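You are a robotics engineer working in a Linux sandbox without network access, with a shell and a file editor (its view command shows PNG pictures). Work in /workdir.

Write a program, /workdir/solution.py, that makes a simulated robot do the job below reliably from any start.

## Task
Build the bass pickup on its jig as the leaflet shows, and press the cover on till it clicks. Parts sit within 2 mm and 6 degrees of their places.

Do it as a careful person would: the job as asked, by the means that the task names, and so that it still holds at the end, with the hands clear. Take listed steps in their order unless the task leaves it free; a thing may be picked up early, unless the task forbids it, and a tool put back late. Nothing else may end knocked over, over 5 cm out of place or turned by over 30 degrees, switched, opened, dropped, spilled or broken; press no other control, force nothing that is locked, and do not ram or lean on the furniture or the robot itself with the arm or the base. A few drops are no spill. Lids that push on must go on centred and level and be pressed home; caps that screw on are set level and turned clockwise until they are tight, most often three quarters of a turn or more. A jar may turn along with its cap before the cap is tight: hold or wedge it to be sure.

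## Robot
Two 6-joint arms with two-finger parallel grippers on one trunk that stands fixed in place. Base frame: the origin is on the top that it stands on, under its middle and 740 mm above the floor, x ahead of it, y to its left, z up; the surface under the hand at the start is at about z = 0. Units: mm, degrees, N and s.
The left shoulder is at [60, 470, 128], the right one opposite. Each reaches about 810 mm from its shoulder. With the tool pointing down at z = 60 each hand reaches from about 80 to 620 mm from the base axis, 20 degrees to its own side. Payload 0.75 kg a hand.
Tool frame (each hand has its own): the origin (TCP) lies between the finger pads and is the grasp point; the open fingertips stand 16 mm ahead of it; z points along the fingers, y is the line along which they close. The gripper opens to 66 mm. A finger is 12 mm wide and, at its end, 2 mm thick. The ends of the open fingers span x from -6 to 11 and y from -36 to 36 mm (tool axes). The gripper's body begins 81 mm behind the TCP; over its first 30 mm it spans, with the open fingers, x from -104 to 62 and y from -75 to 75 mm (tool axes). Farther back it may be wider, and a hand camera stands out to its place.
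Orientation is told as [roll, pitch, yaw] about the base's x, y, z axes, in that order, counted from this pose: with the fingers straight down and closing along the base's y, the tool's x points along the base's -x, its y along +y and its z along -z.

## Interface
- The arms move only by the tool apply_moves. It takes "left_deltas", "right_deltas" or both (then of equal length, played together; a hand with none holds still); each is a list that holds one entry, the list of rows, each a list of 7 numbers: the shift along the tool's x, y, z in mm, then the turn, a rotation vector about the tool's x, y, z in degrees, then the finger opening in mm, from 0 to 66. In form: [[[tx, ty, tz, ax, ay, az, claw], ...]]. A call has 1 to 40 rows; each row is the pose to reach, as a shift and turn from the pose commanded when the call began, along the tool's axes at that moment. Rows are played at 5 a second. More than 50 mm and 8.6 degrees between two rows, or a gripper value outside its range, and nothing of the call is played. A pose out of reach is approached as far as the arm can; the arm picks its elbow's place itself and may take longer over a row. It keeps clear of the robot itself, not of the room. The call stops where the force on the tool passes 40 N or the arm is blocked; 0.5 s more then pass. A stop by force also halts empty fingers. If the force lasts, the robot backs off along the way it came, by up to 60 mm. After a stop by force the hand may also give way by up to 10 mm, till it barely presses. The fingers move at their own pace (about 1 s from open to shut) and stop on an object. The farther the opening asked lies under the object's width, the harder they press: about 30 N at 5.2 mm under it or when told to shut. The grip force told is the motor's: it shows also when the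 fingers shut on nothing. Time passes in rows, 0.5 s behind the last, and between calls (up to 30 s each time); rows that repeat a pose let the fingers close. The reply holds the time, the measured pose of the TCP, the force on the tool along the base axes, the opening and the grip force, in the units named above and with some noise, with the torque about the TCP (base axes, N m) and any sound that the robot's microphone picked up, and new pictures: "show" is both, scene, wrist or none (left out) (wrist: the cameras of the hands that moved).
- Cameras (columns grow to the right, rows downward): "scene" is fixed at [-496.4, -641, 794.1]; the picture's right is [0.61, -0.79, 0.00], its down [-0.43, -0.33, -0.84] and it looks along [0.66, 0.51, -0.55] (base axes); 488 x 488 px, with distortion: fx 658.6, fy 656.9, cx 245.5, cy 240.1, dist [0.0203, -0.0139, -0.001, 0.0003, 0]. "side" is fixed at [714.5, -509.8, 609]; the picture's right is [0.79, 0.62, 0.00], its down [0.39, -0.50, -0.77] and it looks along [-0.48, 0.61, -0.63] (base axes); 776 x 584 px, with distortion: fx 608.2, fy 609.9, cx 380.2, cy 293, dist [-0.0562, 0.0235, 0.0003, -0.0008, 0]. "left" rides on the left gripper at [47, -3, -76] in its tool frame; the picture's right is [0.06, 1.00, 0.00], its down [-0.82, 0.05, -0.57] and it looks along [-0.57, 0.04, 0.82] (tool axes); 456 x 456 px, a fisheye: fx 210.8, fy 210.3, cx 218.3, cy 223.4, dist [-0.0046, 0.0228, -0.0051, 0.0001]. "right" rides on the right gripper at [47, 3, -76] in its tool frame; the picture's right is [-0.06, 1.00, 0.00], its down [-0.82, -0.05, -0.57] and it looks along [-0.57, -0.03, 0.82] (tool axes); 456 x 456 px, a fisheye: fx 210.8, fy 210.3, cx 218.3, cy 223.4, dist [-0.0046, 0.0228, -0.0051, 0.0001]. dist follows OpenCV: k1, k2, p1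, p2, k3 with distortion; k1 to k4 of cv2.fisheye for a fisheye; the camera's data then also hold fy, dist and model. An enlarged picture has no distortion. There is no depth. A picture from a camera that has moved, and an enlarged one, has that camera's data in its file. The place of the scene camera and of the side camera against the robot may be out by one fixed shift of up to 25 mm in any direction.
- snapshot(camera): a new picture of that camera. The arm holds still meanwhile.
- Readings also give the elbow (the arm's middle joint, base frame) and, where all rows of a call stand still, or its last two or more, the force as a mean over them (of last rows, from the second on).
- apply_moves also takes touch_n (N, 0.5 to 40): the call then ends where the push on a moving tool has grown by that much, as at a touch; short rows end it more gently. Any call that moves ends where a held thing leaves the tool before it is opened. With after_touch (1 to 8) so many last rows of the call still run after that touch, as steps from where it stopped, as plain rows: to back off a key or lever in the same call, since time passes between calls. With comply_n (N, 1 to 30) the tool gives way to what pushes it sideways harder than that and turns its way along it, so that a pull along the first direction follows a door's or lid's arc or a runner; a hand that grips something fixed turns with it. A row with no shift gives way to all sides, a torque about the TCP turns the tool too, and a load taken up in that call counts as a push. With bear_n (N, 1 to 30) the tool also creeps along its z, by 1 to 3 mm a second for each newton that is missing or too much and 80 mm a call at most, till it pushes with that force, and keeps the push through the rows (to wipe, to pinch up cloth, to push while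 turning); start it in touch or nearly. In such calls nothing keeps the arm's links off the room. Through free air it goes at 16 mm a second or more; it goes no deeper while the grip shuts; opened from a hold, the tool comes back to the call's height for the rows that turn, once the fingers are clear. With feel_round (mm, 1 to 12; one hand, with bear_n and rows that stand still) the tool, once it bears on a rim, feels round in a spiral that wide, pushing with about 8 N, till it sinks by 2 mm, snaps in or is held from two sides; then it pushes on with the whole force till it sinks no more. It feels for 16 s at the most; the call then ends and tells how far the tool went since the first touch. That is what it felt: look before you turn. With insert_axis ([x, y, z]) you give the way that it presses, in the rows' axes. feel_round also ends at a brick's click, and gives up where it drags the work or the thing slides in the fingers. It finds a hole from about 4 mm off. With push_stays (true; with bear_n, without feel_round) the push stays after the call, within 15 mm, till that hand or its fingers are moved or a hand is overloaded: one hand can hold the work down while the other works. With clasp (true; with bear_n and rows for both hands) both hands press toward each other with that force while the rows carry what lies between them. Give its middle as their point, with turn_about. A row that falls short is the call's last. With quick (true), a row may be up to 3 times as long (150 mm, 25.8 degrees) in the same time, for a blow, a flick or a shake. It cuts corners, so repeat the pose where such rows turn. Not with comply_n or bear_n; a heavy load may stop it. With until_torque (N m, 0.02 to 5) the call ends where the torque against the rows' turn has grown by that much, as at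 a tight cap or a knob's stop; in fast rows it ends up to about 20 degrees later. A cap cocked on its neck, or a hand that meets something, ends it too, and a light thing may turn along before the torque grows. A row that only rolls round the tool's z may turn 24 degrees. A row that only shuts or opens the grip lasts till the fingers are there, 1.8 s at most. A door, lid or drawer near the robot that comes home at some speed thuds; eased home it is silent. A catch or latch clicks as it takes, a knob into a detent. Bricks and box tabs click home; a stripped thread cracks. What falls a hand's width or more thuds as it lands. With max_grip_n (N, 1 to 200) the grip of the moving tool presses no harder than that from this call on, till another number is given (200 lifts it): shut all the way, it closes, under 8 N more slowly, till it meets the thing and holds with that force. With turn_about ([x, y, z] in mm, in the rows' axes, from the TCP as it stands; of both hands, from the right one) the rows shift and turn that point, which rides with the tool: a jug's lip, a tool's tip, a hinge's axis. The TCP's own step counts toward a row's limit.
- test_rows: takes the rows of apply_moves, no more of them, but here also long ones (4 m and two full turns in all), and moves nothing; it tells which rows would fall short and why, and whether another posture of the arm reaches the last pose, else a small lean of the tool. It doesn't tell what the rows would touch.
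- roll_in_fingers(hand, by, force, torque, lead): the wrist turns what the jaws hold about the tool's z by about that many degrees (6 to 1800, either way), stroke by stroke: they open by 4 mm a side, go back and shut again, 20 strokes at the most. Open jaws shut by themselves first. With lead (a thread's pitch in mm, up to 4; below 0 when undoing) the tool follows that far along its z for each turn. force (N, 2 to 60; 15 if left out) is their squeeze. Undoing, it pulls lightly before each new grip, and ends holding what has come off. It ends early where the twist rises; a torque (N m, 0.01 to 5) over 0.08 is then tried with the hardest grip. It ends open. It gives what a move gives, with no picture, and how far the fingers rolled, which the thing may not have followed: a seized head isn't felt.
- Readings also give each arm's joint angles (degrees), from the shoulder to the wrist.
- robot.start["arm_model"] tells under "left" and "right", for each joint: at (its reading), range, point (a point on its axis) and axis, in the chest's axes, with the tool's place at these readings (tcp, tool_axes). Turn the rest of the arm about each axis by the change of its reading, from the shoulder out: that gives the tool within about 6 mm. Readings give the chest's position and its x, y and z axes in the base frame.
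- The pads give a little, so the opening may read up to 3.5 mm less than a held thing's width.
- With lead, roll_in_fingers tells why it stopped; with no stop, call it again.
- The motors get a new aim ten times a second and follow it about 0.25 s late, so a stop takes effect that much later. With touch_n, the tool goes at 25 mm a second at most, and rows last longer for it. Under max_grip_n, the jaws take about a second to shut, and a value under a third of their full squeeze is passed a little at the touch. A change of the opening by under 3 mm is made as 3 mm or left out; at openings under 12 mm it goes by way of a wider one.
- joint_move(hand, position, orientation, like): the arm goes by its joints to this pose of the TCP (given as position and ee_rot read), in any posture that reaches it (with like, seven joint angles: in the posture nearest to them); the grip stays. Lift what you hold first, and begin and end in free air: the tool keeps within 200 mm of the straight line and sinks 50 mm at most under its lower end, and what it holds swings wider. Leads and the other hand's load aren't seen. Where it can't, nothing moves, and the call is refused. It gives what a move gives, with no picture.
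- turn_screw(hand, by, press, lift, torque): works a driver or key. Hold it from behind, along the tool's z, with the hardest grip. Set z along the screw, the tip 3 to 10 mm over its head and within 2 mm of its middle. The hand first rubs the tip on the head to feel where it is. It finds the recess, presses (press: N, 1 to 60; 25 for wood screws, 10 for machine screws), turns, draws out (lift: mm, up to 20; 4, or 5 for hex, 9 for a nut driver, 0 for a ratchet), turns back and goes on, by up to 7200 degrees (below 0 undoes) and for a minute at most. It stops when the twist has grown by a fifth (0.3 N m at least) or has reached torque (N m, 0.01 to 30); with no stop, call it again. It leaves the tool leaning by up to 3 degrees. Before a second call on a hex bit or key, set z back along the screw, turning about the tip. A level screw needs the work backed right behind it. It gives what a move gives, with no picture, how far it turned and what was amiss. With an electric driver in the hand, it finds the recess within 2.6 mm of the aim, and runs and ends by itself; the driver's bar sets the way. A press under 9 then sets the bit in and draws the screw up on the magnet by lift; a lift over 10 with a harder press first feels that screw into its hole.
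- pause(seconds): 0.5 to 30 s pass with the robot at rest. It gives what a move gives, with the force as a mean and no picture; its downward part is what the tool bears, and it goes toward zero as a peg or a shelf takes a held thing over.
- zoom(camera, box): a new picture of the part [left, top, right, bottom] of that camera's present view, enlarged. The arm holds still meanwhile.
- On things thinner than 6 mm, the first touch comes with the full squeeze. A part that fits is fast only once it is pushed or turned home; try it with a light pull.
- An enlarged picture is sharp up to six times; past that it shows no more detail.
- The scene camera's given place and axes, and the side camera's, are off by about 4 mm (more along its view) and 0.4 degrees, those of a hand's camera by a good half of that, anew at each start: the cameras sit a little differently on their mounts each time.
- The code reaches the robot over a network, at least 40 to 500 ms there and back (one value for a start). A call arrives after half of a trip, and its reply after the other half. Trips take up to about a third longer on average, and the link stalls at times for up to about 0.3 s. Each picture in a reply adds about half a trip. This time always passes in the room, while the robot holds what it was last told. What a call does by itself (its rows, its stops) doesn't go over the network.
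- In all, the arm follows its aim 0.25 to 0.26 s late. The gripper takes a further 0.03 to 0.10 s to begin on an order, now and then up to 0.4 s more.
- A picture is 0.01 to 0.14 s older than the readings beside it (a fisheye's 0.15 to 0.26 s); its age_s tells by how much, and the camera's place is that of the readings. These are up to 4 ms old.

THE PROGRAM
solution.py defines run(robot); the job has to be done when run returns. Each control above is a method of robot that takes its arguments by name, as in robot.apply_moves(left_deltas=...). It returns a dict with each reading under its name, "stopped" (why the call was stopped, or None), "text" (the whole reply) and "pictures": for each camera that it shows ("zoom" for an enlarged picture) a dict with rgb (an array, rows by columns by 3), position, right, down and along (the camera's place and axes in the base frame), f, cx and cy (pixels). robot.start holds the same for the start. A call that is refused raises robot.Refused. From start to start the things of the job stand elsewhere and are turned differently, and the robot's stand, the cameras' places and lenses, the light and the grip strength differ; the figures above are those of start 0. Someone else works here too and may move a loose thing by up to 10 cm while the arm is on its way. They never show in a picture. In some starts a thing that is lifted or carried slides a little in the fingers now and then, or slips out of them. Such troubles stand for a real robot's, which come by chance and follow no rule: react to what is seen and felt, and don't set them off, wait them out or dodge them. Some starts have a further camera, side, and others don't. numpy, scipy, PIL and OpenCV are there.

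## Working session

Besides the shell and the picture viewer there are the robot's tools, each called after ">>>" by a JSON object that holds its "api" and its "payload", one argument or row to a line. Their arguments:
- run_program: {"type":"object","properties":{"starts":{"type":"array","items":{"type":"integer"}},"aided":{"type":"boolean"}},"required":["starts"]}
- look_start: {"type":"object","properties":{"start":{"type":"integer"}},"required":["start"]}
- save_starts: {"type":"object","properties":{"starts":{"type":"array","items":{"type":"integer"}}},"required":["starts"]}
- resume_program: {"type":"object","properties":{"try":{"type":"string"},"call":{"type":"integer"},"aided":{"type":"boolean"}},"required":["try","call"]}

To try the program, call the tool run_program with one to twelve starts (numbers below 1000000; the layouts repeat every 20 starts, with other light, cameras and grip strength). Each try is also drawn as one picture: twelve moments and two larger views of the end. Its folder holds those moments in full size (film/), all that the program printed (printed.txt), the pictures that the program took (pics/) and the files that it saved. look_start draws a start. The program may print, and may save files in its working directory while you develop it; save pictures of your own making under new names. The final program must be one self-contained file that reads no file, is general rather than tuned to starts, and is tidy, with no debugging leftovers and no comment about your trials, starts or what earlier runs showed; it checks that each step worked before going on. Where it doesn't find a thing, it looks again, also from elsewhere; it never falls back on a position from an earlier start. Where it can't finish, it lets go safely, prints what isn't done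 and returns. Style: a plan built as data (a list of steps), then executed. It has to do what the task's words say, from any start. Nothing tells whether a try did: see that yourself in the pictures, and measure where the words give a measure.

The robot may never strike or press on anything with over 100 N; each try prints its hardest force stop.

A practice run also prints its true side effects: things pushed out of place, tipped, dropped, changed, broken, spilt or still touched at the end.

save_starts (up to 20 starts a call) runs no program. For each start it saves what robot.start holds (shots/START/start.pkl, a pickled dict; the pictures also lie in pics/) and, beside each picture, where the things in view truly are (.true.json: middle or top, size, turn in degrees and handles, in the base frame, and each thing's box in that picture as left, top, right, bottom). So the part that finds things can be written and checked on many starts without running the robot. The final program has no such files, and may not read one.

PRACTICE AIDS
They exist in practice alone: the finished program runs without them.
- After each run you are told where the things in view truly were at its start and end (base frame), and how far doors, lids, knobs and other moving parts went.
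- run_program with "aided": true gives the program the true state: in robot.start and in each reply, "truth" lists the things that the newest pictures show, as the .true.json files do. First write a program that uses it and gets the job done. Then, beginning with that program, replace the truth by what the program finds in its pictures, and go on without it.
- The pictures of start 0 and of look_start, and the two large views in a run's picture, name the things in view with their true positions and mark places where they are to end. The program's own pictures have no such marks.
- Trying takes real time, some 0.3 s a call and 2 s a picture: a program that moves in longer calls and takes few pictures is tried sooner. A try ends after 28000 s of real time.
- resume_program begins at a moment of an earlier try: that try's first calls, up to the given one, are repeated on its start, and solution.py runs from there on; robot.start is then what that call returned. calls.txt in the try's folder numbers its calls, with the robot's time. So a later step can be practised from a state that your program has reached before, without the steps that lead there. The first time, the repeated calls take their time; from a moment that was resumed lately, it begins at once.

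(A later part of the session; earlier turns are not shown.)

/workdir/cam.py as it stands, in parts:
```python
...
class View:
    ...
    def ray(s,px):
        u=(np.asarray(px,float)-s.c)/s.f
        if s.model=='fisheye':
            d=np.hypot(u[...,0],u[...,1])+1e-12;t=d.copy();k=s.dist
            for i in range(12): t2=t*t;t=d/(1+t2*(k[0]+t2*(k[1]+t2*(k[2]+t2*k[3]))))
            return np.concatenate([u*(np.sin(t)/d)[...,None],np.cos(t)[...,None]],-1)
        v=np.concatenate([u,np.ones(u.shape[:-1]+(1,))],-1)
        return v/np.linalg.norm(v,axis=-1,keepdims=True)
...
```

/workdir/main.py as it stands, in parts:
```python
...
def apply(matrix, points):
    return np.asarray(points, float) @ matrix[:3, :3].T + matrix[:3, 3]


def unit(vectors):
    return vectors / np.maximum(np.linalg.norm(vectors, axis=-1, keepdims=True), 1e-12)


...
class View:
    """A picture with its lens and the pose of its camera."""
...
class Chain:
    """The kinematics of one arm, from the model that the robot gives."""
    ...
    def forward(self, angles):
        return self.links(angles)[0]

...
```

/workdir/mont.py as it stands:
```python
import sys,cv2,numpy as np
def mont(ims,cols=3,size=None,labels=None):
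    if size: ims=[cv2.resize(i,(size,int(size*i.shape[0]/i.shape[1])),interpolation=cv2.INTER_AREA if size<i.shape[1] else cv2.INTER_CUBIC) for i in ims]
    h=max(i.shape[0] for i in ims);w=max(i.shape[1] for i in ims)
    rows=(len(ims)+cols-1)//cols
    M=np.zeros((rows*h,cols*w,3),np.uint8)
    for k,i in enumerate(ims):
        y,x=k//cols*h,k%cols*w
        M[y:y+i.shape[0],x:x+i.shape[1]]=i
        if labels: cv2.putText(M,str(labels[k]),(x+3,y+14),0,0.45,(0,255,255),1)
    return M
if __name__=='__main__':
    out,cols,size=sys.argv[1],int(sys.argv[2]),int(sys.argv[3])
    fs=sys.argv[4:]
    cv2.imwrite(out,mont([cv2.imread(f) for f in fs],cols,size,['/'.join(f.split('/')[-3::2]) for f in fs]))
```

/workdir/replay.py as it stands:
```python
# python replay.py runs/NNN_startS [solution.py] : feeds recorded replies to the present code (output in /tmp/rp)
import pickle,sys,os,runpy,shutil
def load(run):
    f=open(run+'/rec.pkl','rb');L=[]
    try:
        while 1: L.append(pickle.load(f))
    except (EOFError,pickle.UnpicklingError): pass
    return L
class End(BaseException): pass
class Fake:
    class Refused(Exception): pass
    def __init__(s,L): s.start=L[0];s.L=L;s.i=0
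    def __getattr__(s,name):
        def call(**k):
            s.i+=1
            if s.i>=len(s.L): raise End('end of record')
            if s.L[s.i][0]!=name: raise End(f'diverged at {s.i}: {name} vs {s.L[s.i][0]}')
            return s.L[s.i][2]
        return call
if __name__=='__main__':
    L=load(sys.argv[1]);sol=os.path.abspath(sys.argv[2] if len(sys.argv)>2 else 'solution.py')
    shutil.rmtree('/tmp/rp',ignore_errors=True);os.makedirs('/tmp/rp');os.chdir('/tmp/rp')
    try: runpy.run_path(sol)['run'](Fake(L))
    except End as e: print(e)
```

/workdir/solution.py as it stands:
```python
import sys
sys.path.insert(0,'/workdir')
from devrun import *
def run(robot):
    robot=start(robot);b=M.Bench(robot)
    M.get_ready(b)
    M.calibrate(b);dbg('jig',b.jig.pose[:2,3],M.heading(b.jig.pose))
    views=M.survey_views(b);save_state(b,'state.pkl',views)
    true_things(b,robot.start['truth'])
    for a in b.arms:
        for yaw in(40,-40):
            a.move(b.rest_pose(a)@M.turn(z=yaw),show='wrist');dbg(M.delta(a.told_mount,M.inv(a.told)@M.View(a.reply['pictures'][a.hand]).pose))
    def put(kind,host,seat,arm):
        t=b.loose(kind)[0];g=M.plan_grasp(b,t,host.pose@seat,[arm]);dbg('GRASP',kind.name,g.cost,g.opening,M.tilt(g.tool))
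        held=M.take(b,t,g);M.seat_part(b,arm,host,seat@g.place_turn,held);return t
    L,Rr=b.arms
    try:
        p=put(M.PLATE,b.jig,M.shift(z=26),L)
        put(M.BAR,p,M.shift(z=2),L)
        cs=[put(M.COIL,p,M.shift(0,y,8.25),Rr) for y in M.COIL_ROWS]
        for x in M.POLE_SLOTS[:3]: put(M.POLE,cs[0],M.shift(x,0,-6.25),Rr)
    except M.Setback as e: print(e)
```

```bash
cd /workdir && cat runs/013_start18/dbg.txt | cut -c1-170; cd runs/013_start18; python ../../mont.py ../../v/a.png 5 380 $(ls o*.jpg | head -20)
```

```text
[50 107s] cal [-1.21 -0.47  0.32  3.68 -0.84 -4.97 -0.08 -0.03  0.02] [-0.44  0.1  -0.2  -0.01  0.95 -0.31  0.1  -0.06 -0.  ] rms [0.28 0.27 0.2  0.21 0.15 0.04] 12
[50 107s] jig [348.54  49.76] 116.06
[73 147s] [-0.56 -0.14 -0.64  0.06  0.1   0.04]
[74 151s] [-0.28  0.51  0.3   0.03 -0.05  0.01]
[75 154s] [ 0.15 -0.43 -0.07  0.02  0.01  0.06]
[76 157s] [-0.39 -0.39 -0.09  0.04 -0.06 -0.02]
[76 157s] GRASP baseplate 0.0 61 180.0
[78 163s] measure baseplate 0.83 [ 2.    0.97 -0.44  0.31 -0.1  -0.44]
[80 167s] at grasp [ 0.12  0.03  0.43  0.03  0.01 -0.02]
[81 169s] closed 50.0 [ 0.02  0.16  0.72  0.02 -0.08 -0.03]
[84 176s]  held 0.83 [0.46 0.4  0.16 0.14 0.53 0.1 ]
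[84 176s]  jig 0.94 [-0.09  0.6  -0.23 -0.2  -0.25  0.01]
[84 176s] sight [-1.68  0.97 16.24 -0.12  1.17 -0.02] F [ 1.3 -2.3  2.6]
[89 182s]  held 0.83 [ 0.03 -0.   -0.01  0.08 -0.14 -0.01]
[89 182s]  jig 0.92 [-0.01 -0.1   0.16 -0.12  0.05 -0.05]
[89 182s] sight [ 0.25 -0.41  9.7  -0.02 -0.17 -0.11] F [ 6.9 -9.7 -3. ]
[91 184s]  held 0.8 [-0.01 -0.1   0.06 -0.01  0.3  -0.02]
[91 184s]  jig 0.86 [-0.14  0.07  0.09 -0.1   0.01 -0.02]
[91 184s] sight [-0.52  0.03  3.09  0.03  0.12 -0.09] F [ 1.1 -2.   3.1]
[91 184s] IN baseplate 0
[93 186s]  held 0.82 [ 0.02  0.05  0.01 -0.05  0.    0.02]
[93 186s]  jig 0.89 [ 0.02 -0.05 -0.17  0.03  0.03  0.03]
[93 186s] sight [-0.46 -0.04  1.22  0.    0.22 -0.08] F [ 1.2 -1.7  2.9]
[97 192s]  jig 0.92 [ 0.2  -0.04  0.09 -0.04  0.14 -0.03]
[97 192s] CHECK baseplate 0.79 [-0.39 -0.05  0.37  0.06  0.36 -0.11]
[97 192s] GRASP ferrite bar 0.0 22 180.0
[99 195s] measure ferrite bar 0.74 [ 2.72  1.27 -1.21 -0.37  0.84 -0.35]
[102 201s] at grasp [-0.02 -0.02  0.33  0.04  0.12 -0.  ]
[103 203s] closed 10.8 [-0.02 -0.02  0.43  0.04  0.12 -0.  ]
[106 209s]  held 0.87 [ 0.04  0.17 -1.73  0.05 -2.31 -0.17]
[106 209s]  jig 0.9 [-0.27 -0.09 -0.05 -0.11  0.03 -0.03]
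[106 209s]  host 0.89 [-0.36  0.03  0.05  0.01  0.02 -0.08]
[106 209s] sight [ 0.11 -3.72 11.29 -0.11 -1.66 -0.23] F [-0.1 -1.3  2.5]
[110 213s]  held 0.85 [-1.02  0.03  0.6   0.02 -0.3   0.11]
[110 213s]  jig 0.91 [ 0.14  0.17  0.07 -0.01 -0.1  -0.06]
[110 213s]  host 0.78 [-0.08  0.16  0.03 -0.01  0.02  0.12]
[110 213s] sight [-1.51 -0.41  5.92  0.08 -0.25  0.02] F [-4.9  7.1 -0.1]
[115 220s]  held 0.9 [ 0.91  0.02 -0.68  0.01  0.7  -0.01]
[115 220s]  jig 0.91 [ 0.07 -0.06  0.    0.03  0.04  0.03]
[115 220s]  host 0.84 [ 0.05 -0.01  0.02 -0.01  0.02 -0.03]
[115 220s] sight [ 0.11 -0.48  5.55  0.07  1.    0.01] F [ 3.8 -4.3 -1.2]
[117 222s]  held 0.86 [ 0.09  0.   -0.43  0.07  0.29 -0.05]
[117 222s]  jig 0.93 [-0.03  0.19  0.15 -0.16  0.   -0.06]
[117 222s]  host 0.83 [ 0.03  0.07  0.06 -0.01  0.01 -0.03]
[117 222s] sight [ 2.84 -0.04  4.04  0.18 -0.26  0.05] F [  7.1 -11.    1.1]
[120 225s]  held 0.79 [-1.03 -0.01  1.13  0.02 -1.06  0.02]
[120 225s]  jig 0.91 [ 0.43 -0.06 -0.04  0.13 -0.02  0.07]
[120 225s]  host 0.75 [-0.01 -0.08  0.01 -0.    0.02  0.01]
[120 225s] sight [-1.5  -0.92  6.94  0.12 -1.06  0.04] F [ 3.6 -7.2 -2.1]
[122 227s]  held 0.81 [-0.59 -0.03  0.58 -0.06 -0.34  0.02]
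[122 227s]  jig 0.91 [-0.61 -0.17  0.13  0.1   0.02  0.  ]
[122 227s]  host 0.83 [ 0.02 -0.07  0.02 -0.    0.02  0.03]
[122 227s] sight [-1.65 -0.22  5.65  0.21 -0.22 -0.03] F [-7.2 11.6 -0.5]
[124 228s]  held 0.88 [ 1.63  0.08 -1.48  0.01  0.97  0.08]
[124 228s]  jig 0.91 [-0.07  0.06 -0.04 -0.04  0.03  0.01]
[124 228s]  host 0.81 [ 0.15 -0.04  0.01 -0.01  0.02 -0.06]
[124 228s] sight [ 1.71 -0.57  4.38 -0.1   1.12  0.05] F [-7.3 11.  -0.4]
[129 234s]  held 0.86 [-0.67 -0.    0.41  0.08 -0.73 -0.1 ]
[129 234s]  jig 0.92 [ 0.08  0.13 -0.02 -0.1  -0.03 -0.05]
[129 234s]  host 0.79 [ 0.37  0.16  0.   -0.01  0.01  0.13]
[129 234s] sight [-1.43 -0.34  6.26  0.11 -0.76 -0.12] F [-4.8  8.4 -2.4]
[132 238s]  held 0.86 [ 0.63 -0.02 -0.25  0.05  0.79  0.11]
[132 238s]  jig 0.93 [-0.01  0.02 -0.22  0.01 -0.03 -0.01]
[132 238s]  host 0.81 [ 0.03  0.    0.   -0.01  0.01 -0.03]
[132 238s] sight [ 0.33 -0.8   5.32  0.17  1.05  0.2 ] F [-7.4 12.4 -0.8]
[134 240s]  held 0.81 [-0.96  0.03  0.75  0.07  1.53 -0.11]
[134 240s]  jig 0.92 [ 0.42 -0.2  -0.07  0.15 -0.01  0.1 ]
[134 240s]  host 0.86 [-0.07 -0.15  0.01 -0.01  0.01  0.01]
[134 240s] sight [-1.12 -0.13 -0.14  0.08  1.77 -0.05] F [ 5.4 -8.7 -1.6]
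[134 240s] IN ferrite bar 6
[136 242s]  held 0.78 [-0.6  -0.2   1.68  0.03 -3.18 -0.26]
[136 242s]  jig 0.91 [-0.5   0.13 -0.01 -0.06 -0.   -0.04]
[136 242s]  host 0.82 [ 0.01  0.11  0.   -0.    0.01  0.04]
[136 242s] sight [-1.09 -0.33  1.6   0.02 -1.62 -0.31] F [ 5.3 -6.9 -0.6]
[140 248s]  jig 0.88 [-0.05 -0.41  0.19  0.12  0.06  0.03]
[140 248s]  host 0.86 [ 0.1  -0.25  0.05  0.    0.02 -0.15]
[140 248s] CHECK ferrite bar 0.77 [ 0.13 -0.24  1.28  0.44 -1.45  0.16]
[140 248s] GRASP coil 7.16 32 150.0
[143 260s] measure coil 0.81 [ 2.34  0.84 -0.8   0.13 -0.02 -0.49]
[148 268s] at grasp [ 0.44  0.05 -0.49  0.03  0.07  0.14]
[149 270s] closed 21.4 [-0.43 -0.15 -0.8  -0.07 -0.03  0.14]
[153 282s]  held 0.68 [ 1.28 -0.14  0.35  0.27 -0.2  -0.24]
[153 282s]  jig 0.88 [ 0.37 -0.02 -0.48  0.19  0.17 -0.02]
[153 282s]  host 0.85 [ 0.49 -0.04  0.03 -0.02 -0.    0.15]
[153 282s] sight [-0.28  2.04 21.42  0.49  0.28 -0.13] F [-2.9 -2.7  1.1]
[158 288s]  held 0.7 [ 0.5  -0.19 -0.11 -0.87 -0.38  0.07]
[158 288s]  jig 0.87 [ 0.05 -0.1  -0.02  0.32 -0.    0.02]
[158 288s]  host 0.78 [ 0.06 -0.23  0.02 -0.01 -0.01 -0.07]
[158 288s] sight [-0.88 -0.18 13.47 -1.27 -0.09  0.38] F [ 4.2  4.4 -3.1]
[161 291s]  held 0.72 [ 0.04 -0.1  -0.02 -0.57 -0.07  0.02]
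[161 291s]  jig 0.87 [-0.29 -0.04 -0.59  0.1   0.02 -0.1 ]
[161 291s]  host 0.81 [ 0.09 -0.07  0.02 -0.   -0.01  0.06]
[161 291s] sight [-1.42 -0.79 13.49 -0.52  0.03 -0.05] F [12.2 14.5 -0.7]
[163 293s]  held 0.71 [-0.54  0.09  0.28  0.12  0.4  -0.05]
[163 293s]  jig 0.86 [ 0.28  0.14  0.78 -0.08 -0.03  0.11]
[163 293s]  host 0.82 [ 0.11  0.04  0.04 -0.01 -0.01  0.02]
[163 293s] sight [-2.41 -0.49 12.72 -0.23  0.53 -0.26] F [-5.6 -8.4 -0.3]
[168 299s]  held 0.69 [ 0.7  -0.17 -0.37 -0.5  -0.46  0.08]
[168 299s]  jig 0.88 [ 0.16  0.02 -0.08 -0.01  0.04 -0.01]
[168 299s]  host 0.76 [ 0.51 -0.13  0.12 -0.01 -0.02  0.15]
[168 299s] sight [ 0.53 -0.86 11.81 -0.67 -0.46 -0.09] F [ 4.3  5.7 -1.6]
[170 301s]  held 0.69 [-0.71  0.11  0.33  0.31  0.5  -0.12]
[170 301s]  jig 0.88 [-0.05 -0.    0.1   0.02 -0.02 -0.03]
[170 301s]  host 0.4 [ 0.81 -0.78  0.03 -0.01 -0.    0.11]
[170 301s] sight [-0.83 -1.45 13.68  0.02  0.66 -0.1 ] F [-10.7 -13.1  -0.7]
[175 307s]  held 0.71 [ 0.57 -0.16 -0.28 -0.44 -0.52  0.09]
[175 307s]  jig 0.89 [-0.13 -0.09  0.39 -0.09 -0.03 -0.01]
[175 307s]  host 0.27 [-0.83 -0.69  0.03 -0.   -0.    0.38]
[175 307s] sight [-0.14 -2.16 10.9  -0.52 -0.64 -0.35] F [-6.5 -8.3 -0.8]
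[180 313s]  held 0.77 [-0.81  0.34  0.78  1.02  0.07 -0.1 ]
[180 313s]  jig 0.9 [-0.58 -0.23  1.33  0.27 -0.17 -0.04]
[180 313s]  host 0.14 [ 0.25  0.12 -0.01 -0.    0.    0.08]
[180 313s] sight [-0.35 -2.81  7.37  0.23  0.02 -0.08] F [ -6.3 -11.3   4.5]
[185 320s]  held 0.85 [-0.29  0.08  0.48  0.54  1.04 -0.19]
[185 320s]  jig 0.63 [ 0.1  -1.56  0.09 -0.01 -0.03 -0.76]
[185 320s]  host 0.0 [ 0.  0.  0.  0. -0.  0.]
[185 320s] sight [ 0.05 -1.14  0.84 -0.52  0.05  0.05] F [-0.2 -1.3 13.9]
[187 324s] !! stopped in row 5 (right hand): the force on the tool passed its limit at 42 N (the readings are from after the stop); the commanded pose is now the measured
```

View /workdir/v/a.png

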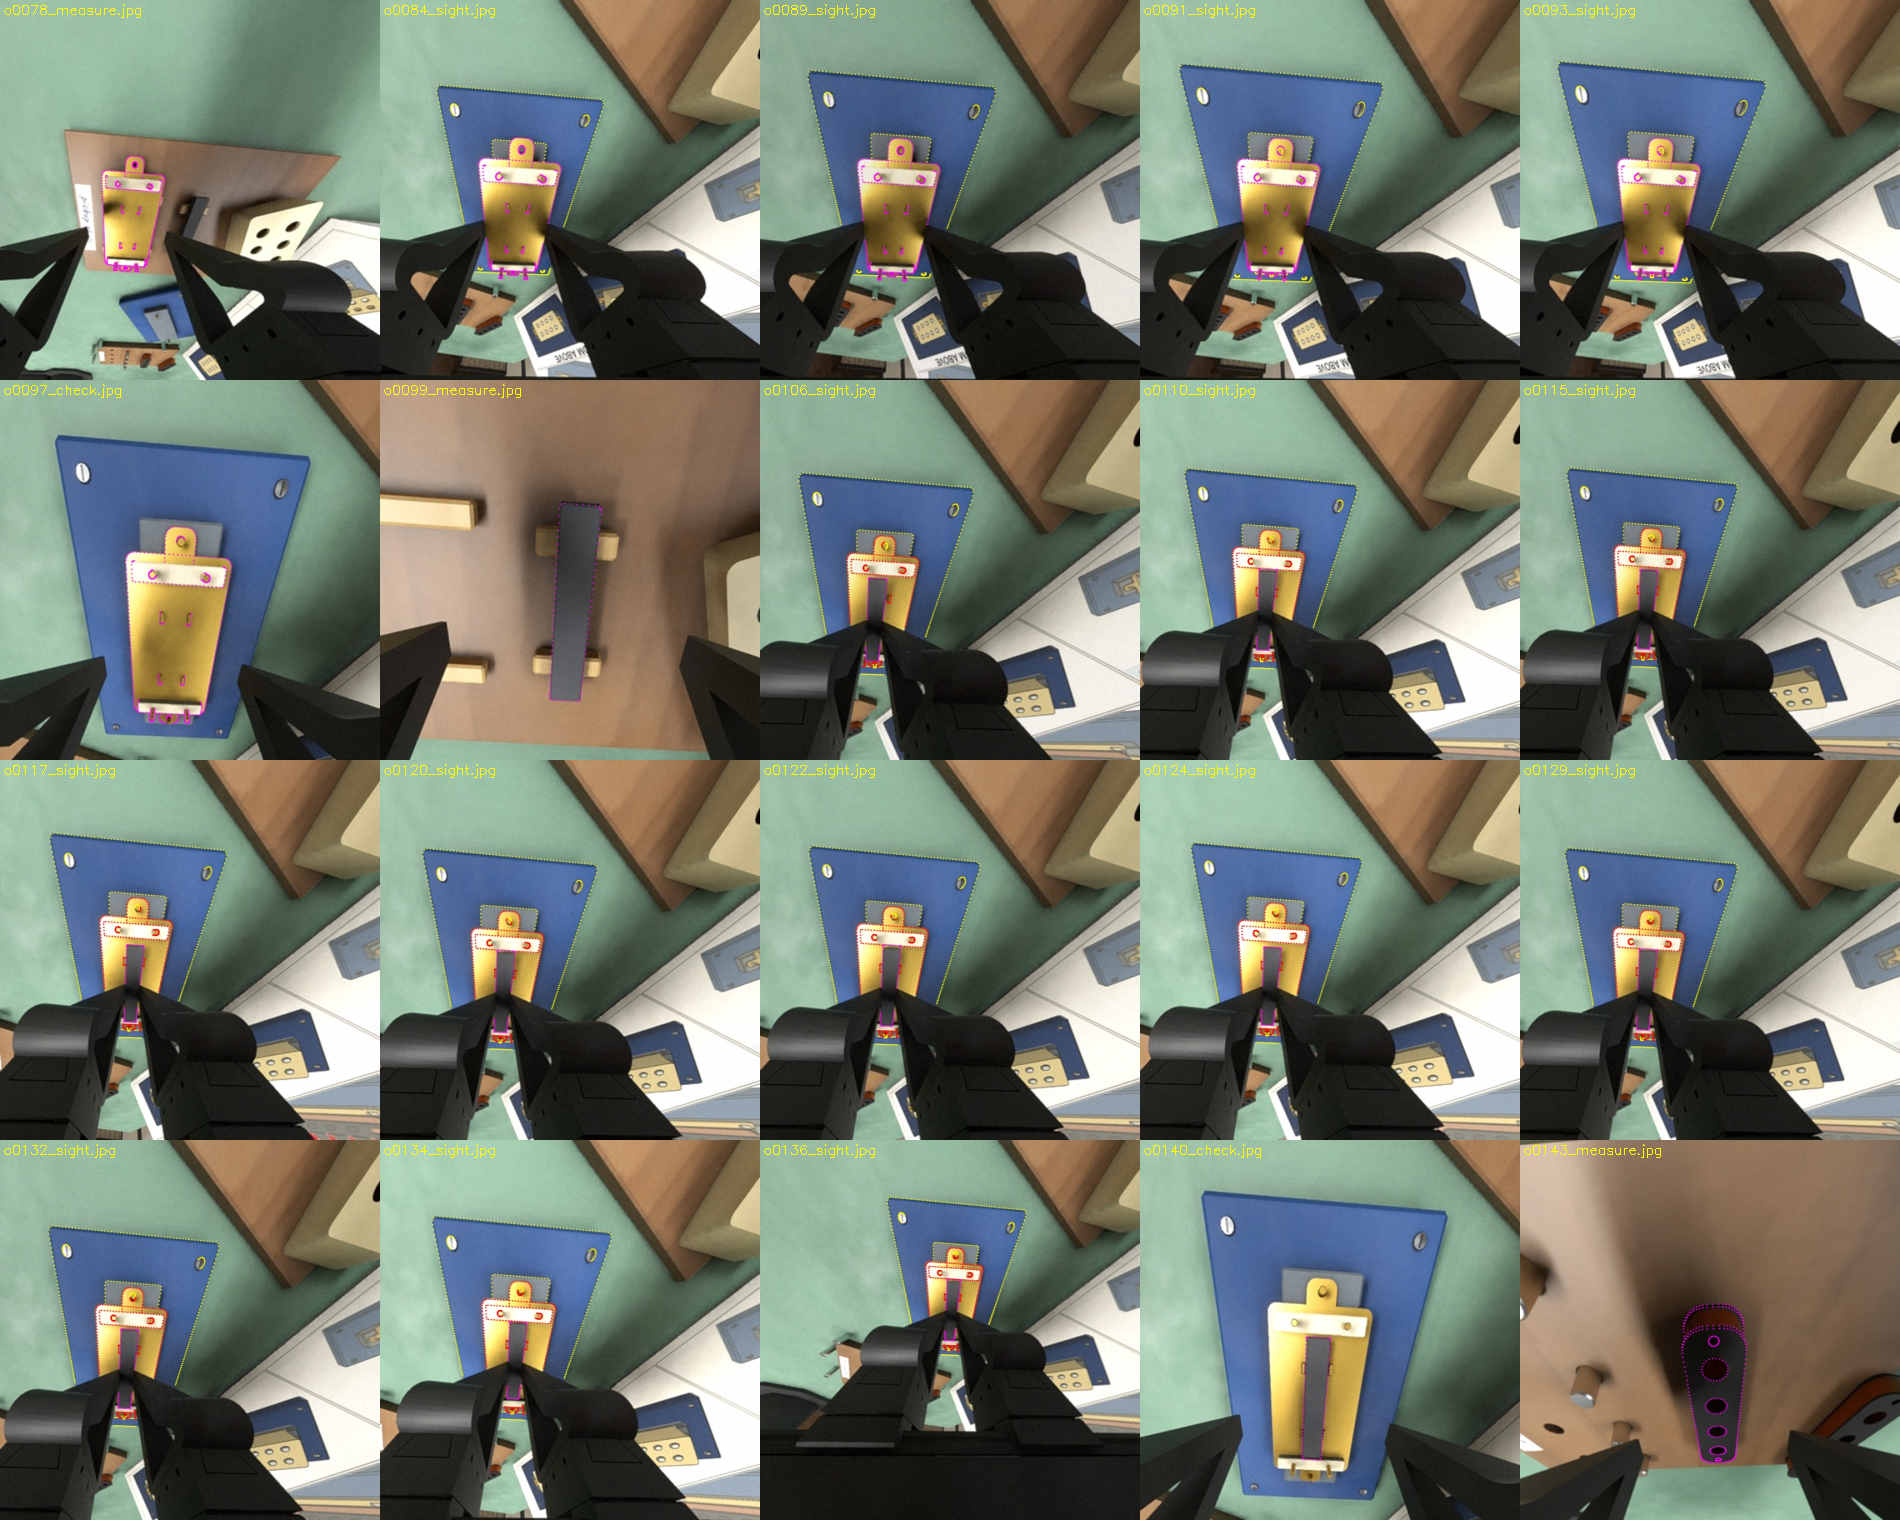

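```bash
cd /workdir && cat > an7.py <<'E'
import pickle,sys,numpy as np
from replay import load
import main as M
np.set_printoptions(precision=2,suppress=True,linewidth=200,sign=' ',floatmode='fixed')
run=sys.argv[1];L=load(run);f=open(run+'/mov.pkl','rb');ch={h:M.Chain(L[0],h) for h in('left','right')}
while 1:
    try: n,_,h,free,b,e,q,aim,sag=pickle.load(f)
    except EOFError: break
    if not int(sys.argv[2])<=n<=int(sys.argv[3]): continue
    c=ch[h];P=M.apply(c.forward(e),M.TIP);d=M.apply(c.forward(q),M.TIP)-P;u=M.unit(P[:2]-c.shoulder[:2])
    print(n,h[0],int(free),'need',np.clip((e-b)/M.DEG,-9,9),'miss',(q-e)/M.DEG,'sag',sag/M.DEG,'rtz',np.array([d[:2]@u,d[1]*u[0]-d[0]*u[1],d[2]]))
E
python an7.py runs/013_start18 104 187; cd runs/013_start18; python ../../mont.py ../../v/a.png 5 380 $(ls o*.jpg | tail -10); cd ../..; python - <<'E'
from replay import load
import numpy as np, main as M
np.set_printoptions(precision=3,suppress=True,linewidth=200)
L=load('runs/013_start18');k=0
from cam import View
for name,a,r in L[1:]:
    if name=='zoom':
        k+=1
        if k%5: continue
        p=r['pictures']['zoom'];v=View(L[0]['pictures'][a['camera']]);b=np.array(a['box']);m=(b[:2]+b[2:])/2
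        R=v.ray([[b[0],b[1]],[b[2],b[1]],[b[2],b[3]],[b[0],b[3]],m]);u=R[:,:2]/R[:,2:]
        print(b.round(),'win',np.array([-p['cx'],-p['cy'],456-p['cx'],456-p['cy']])/p['f'],'corners',u.ravel(),p['rgb'].shape)
print(L[-1][2]['text'])
E
```

```text
104 l 1 need [ 0.00 -3.20 -2.27  0.04  5.48 -0.06] miss [ 0.02 -0.53  0.29 -0.04 -0.40 -0.16] sag [ 0.01 -1.07 -0.53  0.02 -0.02 -0.01] rtz [ 0.39 -0.09  1.94]
105 l 1 need [-0.00  2.08  5.97 -0.01 -8.04  0.06] miss [ 0.33  0.66 -0.45  0.08  0.38  0.17] sag [ 0.00 -0.75 -0.71  0.03  0.22  0.03] rtz [-0.16 -3.15 -3.59]
107 l 1 need [-0.28  1.78 -2.02 -0.34  1.87  0.04] miss [ 0.00 -0.05  0.49 -0.14 -0.26 -0.20] sag [-0.04 -1.14 -0.44  0.01 -0.00 -0.02] rtz [-1.42  0.55 -1.93]
108 l 1 need [-0.00  0.05 -0.49  0.14  0.26  0.20] miss [ 0.01 -0.08 -0.04  0.09  0.33  0.02] sag [-0.04 -1.11 -0.74  0.06  0.15  0.04] rtz [-0.92 -0.37  0.97]
109 l 1 need [-0.01  0.08  0.04 -0.09 -0.33 -0.02] miss [ 0.00  0.02  0.04 -0.02  0.04 -0.04] sag [-0.04 -1.10 -0.72  0.03  0.05  0.04] rtz [-0.38  0.05 -0.34]
111 l 1 need [-0.04  0.58 -0.98  0.05  0.65 -0.08] miss [-0.04 -0.11  0.54  0.02 -0.55 -0.05] sag [-0.04 -1.10 -0.72  0.04  0.04  0.05] rtz [-0.51  0.29 -1.83]
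112 l 1 need [ 0.04  0.11 -0.54 -0.02  0.55  0.05] miss [-0.07  0.09 -0.11  0.03 -0.09 -0.02] sag [-0.03 -1.04 -1.05  0.03  0.37  0.06] rtz [ 0.74  0.51 -0.33]
113 l 1 need [ 0.07 -0.09  0.11 -0.03  0.09  0.02] miss [-0.02  0.10 -0.24 -0.00  0.73 -0.02] sag [-0.02 -1.05 -0.99  0.02  0.43  0.07] rtz [-1.70  0.26  0.53]
114 l 1 need [ 0.02 -0.10  0.24  0.00 -0.73  0.02] miss [-0.00  0.06 -0.22  0.02  0.35  0.02] sag [-0.02 -1.06 -0.96  0.02  0.21  0.07] rtz [-0.32 -0.02  0.60]
116 l 0 need [-0.15 -0.43  2.12  0.19 -2.67 -0.18] miss [ 0.05 -0.16 -0.89 -0.07  0.43  0.03] sag [-0.02 -1.07 -0.91  0.02 -0.00  0.07] rtz [ 3.25 -0.26  5.79]
118 l 1 need [-0.10 -0.47  0.53  0.14  0.22 -0.19] miss [ 0.02  0.19 -0.33 -0.02 -0.18  0.14] sag [-0.02 -1.07 -0.91  0.02 -0.00  0.07] rtz [ 2.04 -0.25 -0.11]
119 l 1 need [-0.02 -0.19  0.33  0.02  0.18 -0.14] miss [ 0.03 -0.08  0.18  0.07 -0.12  0.12] sag [-0.02 -1.16 -0.74  0.02  0.05  0.02] rtz [-0.38 -0.48 -0.19]
121 l 1 need [-0.07  1.34 -2.10 -0.03  1.83 -0.11] miss [-0.00  0.08 -0.01 -0.08 -0.00  0.04] sag [-0.03 -1.14 -0.80  0.00  0.09 -0.01] rtz [-0.04  0.33 -0.66]
123 l 1 need [-0.07  0.59 -1.06  0.18  0.71 -0.09] miss [-0.02  0.19 -0.34  0.11  0.27 -0.19] sag [-0.03 -1.19 -0.79  0.03  0.09 -0.02] rtz [ 0.37 -0.19 -0.00]
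125 l 1 need [-0.11 -1.41  2.23  0.04 -1.95 -0.15] miss [-0.12  0.27 -0.48  0.03  0.31 -0.02] sag [-0.02 -1.31 -0.58 -0.01 -0.07  0.03] rtz [ 0.84  0.94  0.02]
126 l 1 need [ 0.12 -0.27  0.48 -0.03 -0.31  0.02] miss [-0.05  0.04 -0.16  0.04 -0.09 -0.03] sag [-0.01 -1.47 -0.29 -0.02 -0.26  0.04] rtz [ 1.05  0.24  0.39]
127 l 1 need [ 0.05 -0.04  0.16 -0.04  0.09  0.03] miss [ 0.01 -0.04  0.38 -0.18 -0.25  0.09] sag [-0.00 -1.47 -0.22 -0.03 -0.23  0.05] rtz [-0.88  0.61 -1.48]
128 l 1 need [-0.01  0.04 -0.38  0.18  0.25 -0.09] miss [-0.01 -0.08  0.11 -0.06 -0.14  0.13] sag [-0.01 -1.47 -0.28  0.02 -0.16  0.02] rtz [ 0.08  0.31  0.10]
130 l 1 need [-0.02  1.02 -1.68  0.01  1.43  0.08] miss [-0.09 -0.52  0.93  0.04 -0.76  0.10] sag [-0.00 -1.46 -0.32  0.04 -0.11 -0.02] rtz [-1.03  0.66 -0.07]
131 l 1 need [ 0.09  0.52 -0.93 -0.04  0.76 -0.10] miss [ 0.04  0.22 -0.26 -0.08  0.29  0.08] sag [ 0.01 -1.15 -0.88  0.03  0.34 -0.05] rtz [-0.11 -0.03 -0.61]
133 l 0 need [-0.23 -0.53  2.25  0.30 -2.75 -0.48] miss [-0.15  0.17 -0.40  0.26  0.40 -0.07] sag [ 0.00 -1.26 -0.72  0.05  0.17 -0.07] rtz [ 0.19  0.37  0.40]
135 l 0 need [ 0.00 -0.01 -0.01  0.00  0.02 -0.00] miss [-0.09  0.14 -0.23  0.15 -0.11 -0.14] sag [ 0.00 -1.26 -0.72  0.05  0.17 -0.07] rtz [ 1.32  0.22 -0.19]
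138 l 1 need [ 0.00 -1.78 -3.67  0.01  5.45 -0.03] miss [-0.01 -0.06 -0.06 -0.03  0.02 -0.15] sag [ 0.00 -1.26 -0.72  0.05  0.17 -0.07] rtz [ 0.30  0.18  0.84]
141 l 1 need [-9.00 -9.00  9.00  0.43 -4.76 -0.94] miss [-0.14 -1.26 -0.20  0.29  0.10 -0.14] sag [ 0.00 -1.23 -0.69  0.06  0.16 -0.02] rtz [-0.57 -0.49  5.62]
142 r 1 need [-0.00  2.79  4.31  0.30 -6.79  2.08] miss [ 0.18  0.81 -0.20  0.18  0.03 -0.25] sag [ 0.13 -0.13 -0.84  0.05  0.17  0.10] rtz [-0.44  1.94 -5.35]
144 r 1 need [-0.42  0.22  2.07 -0.10 -2.75  1.38] miss [ 0.01  0.58 -0.15  0.09 -0.10  0.26] sag [ 0.11 -0.61 -0.72 -0.00  0.15  0.25] rtz [ 0.05  0.36 -3.97]
145 r 1 need [-0.01 -0.58  0.15 -0.09  0.10 -0.26] miss [ 0.04  0.49 -0.17  0.04  0.21  0.18] sag [ 0.11 -0.74 -0.63 -0.03  0.21  0.09] rtz [-0.71  0.36 -2.76]
146 r 1 need [-0.04 -0.49  0.17 -0.04 -0.21 -0.18] miss [-0.01  0.17 -0.09  0.07 -0.13 -0.03] sag [ 0.11 -1.03 -0.61 -0.04  0.15  0.04] rtz [ 0.56  0.22 -1.20]
147 r 1 need [ 0.01  0.61  0.65 -0.06 -1.16  0.41] miss [ 0.04  0.13 -0.25 -0.00  0.02 -0.21] sag [ 0.11 -1.11 -0.59 -0.06  0.18  0.05] rtz [ 1.01  0.46 -0.10]
148 r 1 need [-0.04 -0.13  0.25  0.00 -0.02  0.21] miss [ 0.01  0.05 -0.16  0.07  0.06  0.12] sag [ 0.10 -1.19 -0.44 -0.06  0.17  0.13] rtz [ 0.51  0.41  0.20]
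150 r 1 need [ 0.00 -2.33 -2.00 -0.06  4.14 -1.25] miss [ 0.00 -0.07  0.35  0.11 -0.22  0.27] sag [ 0.10 -1.20 -0.40 -0.08  0.15  0.10] rtz [-1.03  0.25 -1.19]
152 r 1 need [ 0.00  0.80  3.57  0.68 -3.84 -2.19] miss [ 0.16  0.24  0.20 -0.29  0.21  0.04] sag [ 0.10 -1.16 -0.62 -0.11  0.28 -0.06] rtz [-2.02  1.24 -4.34]
154 r 1 need [-0.09  0.39  0.67  0.37 -1.31 -1.03] miss [ 0.08  0.15 -0.13 -0.00  0.39  0.07] sag [ 0.08 -1.30 -0.74  0.06  0.16 -0.09] rtz [-1.01  1.30 -0.97]
155 r 1 need [-0.08 -0.15  0.13  0.00 -0.39 -0.07] miss [ 0.07  0.16 -0.16 -0.05  0.26 -0.18] sag [ 0.07 -1.36 -0.66  0.06 -0.08 -0.13] rtz [-0.49  0.84 -0.97]
156 r 1 need [-0.07 -0.16  0.16  0.05 -0.26  0.18] miss [ 0.04  0.13 -0.14 -0.15  0.31 -0.16] sag [ 0.06 -1.39 -0.64  0.07 -0.18 -0.08] rtz [-0.79  0.31 -0.98]
157 r 1 need [-0.04 -0.13  0.14  0.15 -0.31  0.16] miss [ 0.03  0.11 -0.20 -0.19  0.29 -0.12] sag [ 0.06 -1.41 -0.61  0.12 -0.28 -0.03] rtz [-0.49 -0.00 -0.48]
159 r 1 need [-0.04  0.94 -2.03  0.02  1.88  1.40] miss [ 0.14  0.25 -0.42 -0.16 -0.04 -0.09] sag [ 0.05 -1.42 -0.59  0.17 -0.37  0.01] rtz [ 1.46  0.72 -0.31]
160 r 1 need [-0.14 -0.25  0.42  0.16  0.04  0.09] miss [-0.05  0.19 -0.22  0.01  0.20  0.15] sag [ 0.04 -1.57 -0.33  0.22 -0.34  0.06] rtz [-0.05 -0.36 -0.81]
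162 r 1 need [ 0.07  0.40 -0.96  0.09  0.90  0.50] miss [ 0.05 -0.40  0.86 -0.10 -0.75 -0.25] sag [ 0.04 -1.62 -0.24  0.22 -0.40  0.02] rtz [-0.39 -0.21 -0.67]
164 r 1 need [ 0.02  0.24 -0.60  0.57  0.46 -0.12] miss [ 0.05  0.04 -0.31 -0.14  0.46  0.17] sag [ 0.04 -1.46 -0.75  0.25  0.05  0.14] rtz [-0.54  0.45  0.91]
165 r 1 need [-0.05 -0.04  0.31  0.14 -0.46 -0.17] miss [ 0.06  0.06 -0.20  0.15  0.15  0.19] sag [ 0.03 -1.47 -0.57  0.33 -0.16  0.09] rtz [ 0.29  1.18  0.73]
166 r 1 need [-0.06 -0.06  0.20 -0.15 -0.15 -0.19] miss [ 0.06  0.03 -0.02  0.07 -0.26 -0.02] sag [ 0.02 -1.48 -0.51  0.28 -0.23  0.03] rtz [ 1.02  0.57  0.13]
167 r 1 need [-0.06 -0.03  0.02 -0.07  0.26  0.02] miss [ 0.05  0.00  0.27  0.05 -0.37 -0.14] sag [ 0.02 -1.48 -0.50  0.26 -0.15  0.03] rtz [ 0.23  0.48 -1.38]
169 r 1 need [ 0.04  0.42 -1.33 -0.41  1.51  0.83] miss [ 0.03 -0.12  0.09 -0.09 -0.07 -0.08] sag [ 0.01 -1.48 -0.53  0.24 -0.04  0.08] rtz [-0.04 -0.03  0.65]
171 r 1 need [-0.05 -0.37  1.36  0.83 -1.01 -0.87] miss [ 0.07  0.32 -0.70 -0.24  0.65  0.39] sag [ 0.01 -1.43 -0.59  0.28 -0.00  0.12] rtz [-0.03  0.41  0.12]
172 r 1 need [-0.07 -0.32  0.70  0.24 -0.65 -0.39] miss [ 0.05 -0.27  0.63  0.12 -0.64 -0.01] sag [-0.00 -1.55 -0.17  0.42 -0.39 -0.11] rtz [ 0.11  0.51 -0.35]
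173 r 1 need [-0.05  0.27 -0.63 -0.12  0.64  0.01] miss [ 0.06 -0.21  0.31  0.15 -0.19  0.01] sag [-0.01 -1.46 -0.55  0.39 -0.01 -0.10] rtz [-0.24  1.07  0.65]
174 r 1 need [-0.06  0.21 -0.31 -0.15  0.19 -0.01] miss [ 0.02 -0.11  0.08  0.22 -0.13 -0.07] sag [-0.02 -1.40 -0.73  0.34  0.10 -0.10] rtz [ 0.44  0.75  1.06]
176 r 1 need [ 0.29  0.53  0.04 -0.40  0.15  0.09] miss [-0.20 -0.38 -0.26  0.23  0.08  0.00] sag [-0.02 -1.38 -0.76  0.28  0.14 -0.08] rtz [ 1.48 -1.60  5.80]
177 r 1 need [ 0.20  0.38  0.26 -0.23 -0.08 -0.00] miss [-0.18 -0.36 -0.26  0.19 -0.04  0.02] sag [ 0.04 -1.18 -0.73  0.19  0.12 -0.08] rtz [ 1.86 -1.64  5.60]
178 r 1 need [ 0.18  0.36  0.26 -0.19  0.04 -0.02] miss [-0.18 -0.50  0.04  0.30 -0.26 -0.35] sag [ 0.08 -1.04 -0.66  0.13  0.13 -0.09] rtz [ 1.67 -1.42  5.60]
179 r 1 need [ 0.18  0.50 -0.04 -0.30  0.26  0.35] miss [-0.13 -0.26 -0.48  0.11  0.21 -0.11] sag [ 0.11 -0.86 -0.67  0.04  0.21  0.02] rtz [ 1.67 -1.16  5.59]
181 r 1 need [ 0.43 -0.20  4.34  0.67 -3.98 -1.94] miss [-0.08 -0.85 -1.08 -0.05  0.19  0.42] sag [ 0.13 -0.73 -0.61  0.00  0.14  0.06] rtz [ 5.24 -1.66 14.96]
182 r 1 need [ 0.08  0.85  1.08  0.05 -0.19 -0.42] miss [-0.17 -0.63 -0.14  0.64 -0.87 -0.29] sag [ 0.17 -0.57  0.04  0.03  0.03 -0.20] rtz [ 5.19 -1.39  8.80]
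183 r 1 need [ 0.17  0.63  0.14 -0.64  0.87  0.29] miss [-0.20 -0.51 -0.36  0.66 -0.63 -0.18] sag [ 0.19 -0.19  0.12 -0.16  0.29 -0.07] rtz [ 5.15 -1.36  8.80]
184 r 1 need [ 0.20  0.51  0.36 -0.66  0.63  0.18] miss [-0.22 -0.38 -0.58  0.69 -0.39 -0.09] sag [ 0.22  0.11  0.17 -0.56  0.67 -0.02] rtz [ 5.11 -1.34  8.70]
186 r 1 need [ 0.53  0.54  4.78  1.39 -4.43 -2.30] miss [-0.69 -1.73 -1.28  0.71  0.92 -0.02] sag [ 0.27  0.31  0.38 -0.97  0.90  0.01] rtz [ 6.53 -5.39 26.20]
187 r 1 need [ 0.69  1.73  1.28 -0.71 -0.92  0.02] miss [-0.73 -1.80 -1.20  0.83  0.91 -0.12] sag [ 0.63  1.24  1.14 -1.40  0.35  0.02] rtz [ 6.42 -5.55 26.61]
[112.  21. 330. 239.] win [-0.839 -1.644  0.899  0.094] corners [-0.841 -1.607  0.898 -1.633  0.585  0.081 -0.551  0.08   0.014 -0.476] (456, 456, 3)
[134.  49. 309. 224.] win [-0.563 -1.172  0.616  0.006] corners [-0.56  -1.159  0.611 -1.173  0.46   0.006 -0.422  0.005  0.017 -0.436] (456, 456, 3)
[ 81.  29. 381. 329.] win [-1.156 -2.143  2.146  1.159] corners [-1.157 -1.644  1.541 -1.846  1.085  0.704 -0.844  0.65   0.062 -0.215] (456, 456, 3)
[101.  34. 371. 304.] win [-0.903 -2.142  2.145  0.906] corners [-0.905 -1.463  1.332 -1.663  0.934  0.492 -0.659  0.451  0.085 -0.267] (456, 456, 3)
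[ 87.  30. 371. 313.] win [-1.075 -2.143  2.145  1.078] corners [-1.077 -1.595  1.369 -1.741  0.953  0.563 -0.771  0.53   0.052 -0.252] (456, 456, 3)
[ 82.  25. 378. 321.] win [-2.143 -2.143  2.147  2.147] corners [-1.177 -1.713  1.517 -1.895  1.03   0.632 -0.827  0.591  0.054 -0.245] (456, 456, 3)
[110.  20. 374. 285.] win [-0.872 -2.144  2.146  0.874] corners [-0.874 -1.64   1.509 -1.973  0.941  0.37  -0.585  0.33   0.117 -0.353] (456, 456, 3)
[116.  33. 361. 277.] win [-0.756 -1.63   1.204  0.33 ] corners [-0.757 -1.418  1.204 -1.615  0.822  0.311 -0.539  0.285  0.1   -0.339] (456, 456, 3)
t: 324.1
left_position: [271.5, 437.7, 191.0]
left_ee_rot: [3.3, -0.1, -16.6]
left_force: [0.7, -0.4, -0.6]
left_torque: [0.02, 0.03, 0.03]
left_gripper_width: 65.6
left_grasp_force: 0.1
left_joint angles: [11.7, -27.5, 0.0, 123.5, -3.3, 83.7, -4.5]
left_elbow: [-24.1, 487.1, 422.0]
right_position: [357.8, 53.2, 53.5]
right_ee_rot: [-1.8, -32.6, 116.6]
right_force: [-4.5, -4.1, 0.6]
right_torque: [0.02, -0.11, -0.02]
right_gripper_width: 21.4
right_grasp_force: 32.9
right_joint angles: [51.3, 44.9, 0.0, 60.0, 32.4, 62.5, -76.9]
right_elbow: [219.1, -272.0, 299.0]
right joints allow a turn about the tool's z of: [250.0, -90.0]
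chest position: [0.0, 0.1, 128.0]
chest axes: [[1.0, 0.0, 0.0], [0.0, 1.0, 0.0], [0.0, 0.0, 1.0]]
stops so far: 1, the hardest at 42 N
stopped in row 5 (right hand): the force on the tool passed its limit at 42 N (the readings are from after the stop); the commanded pose is now the measured one
```

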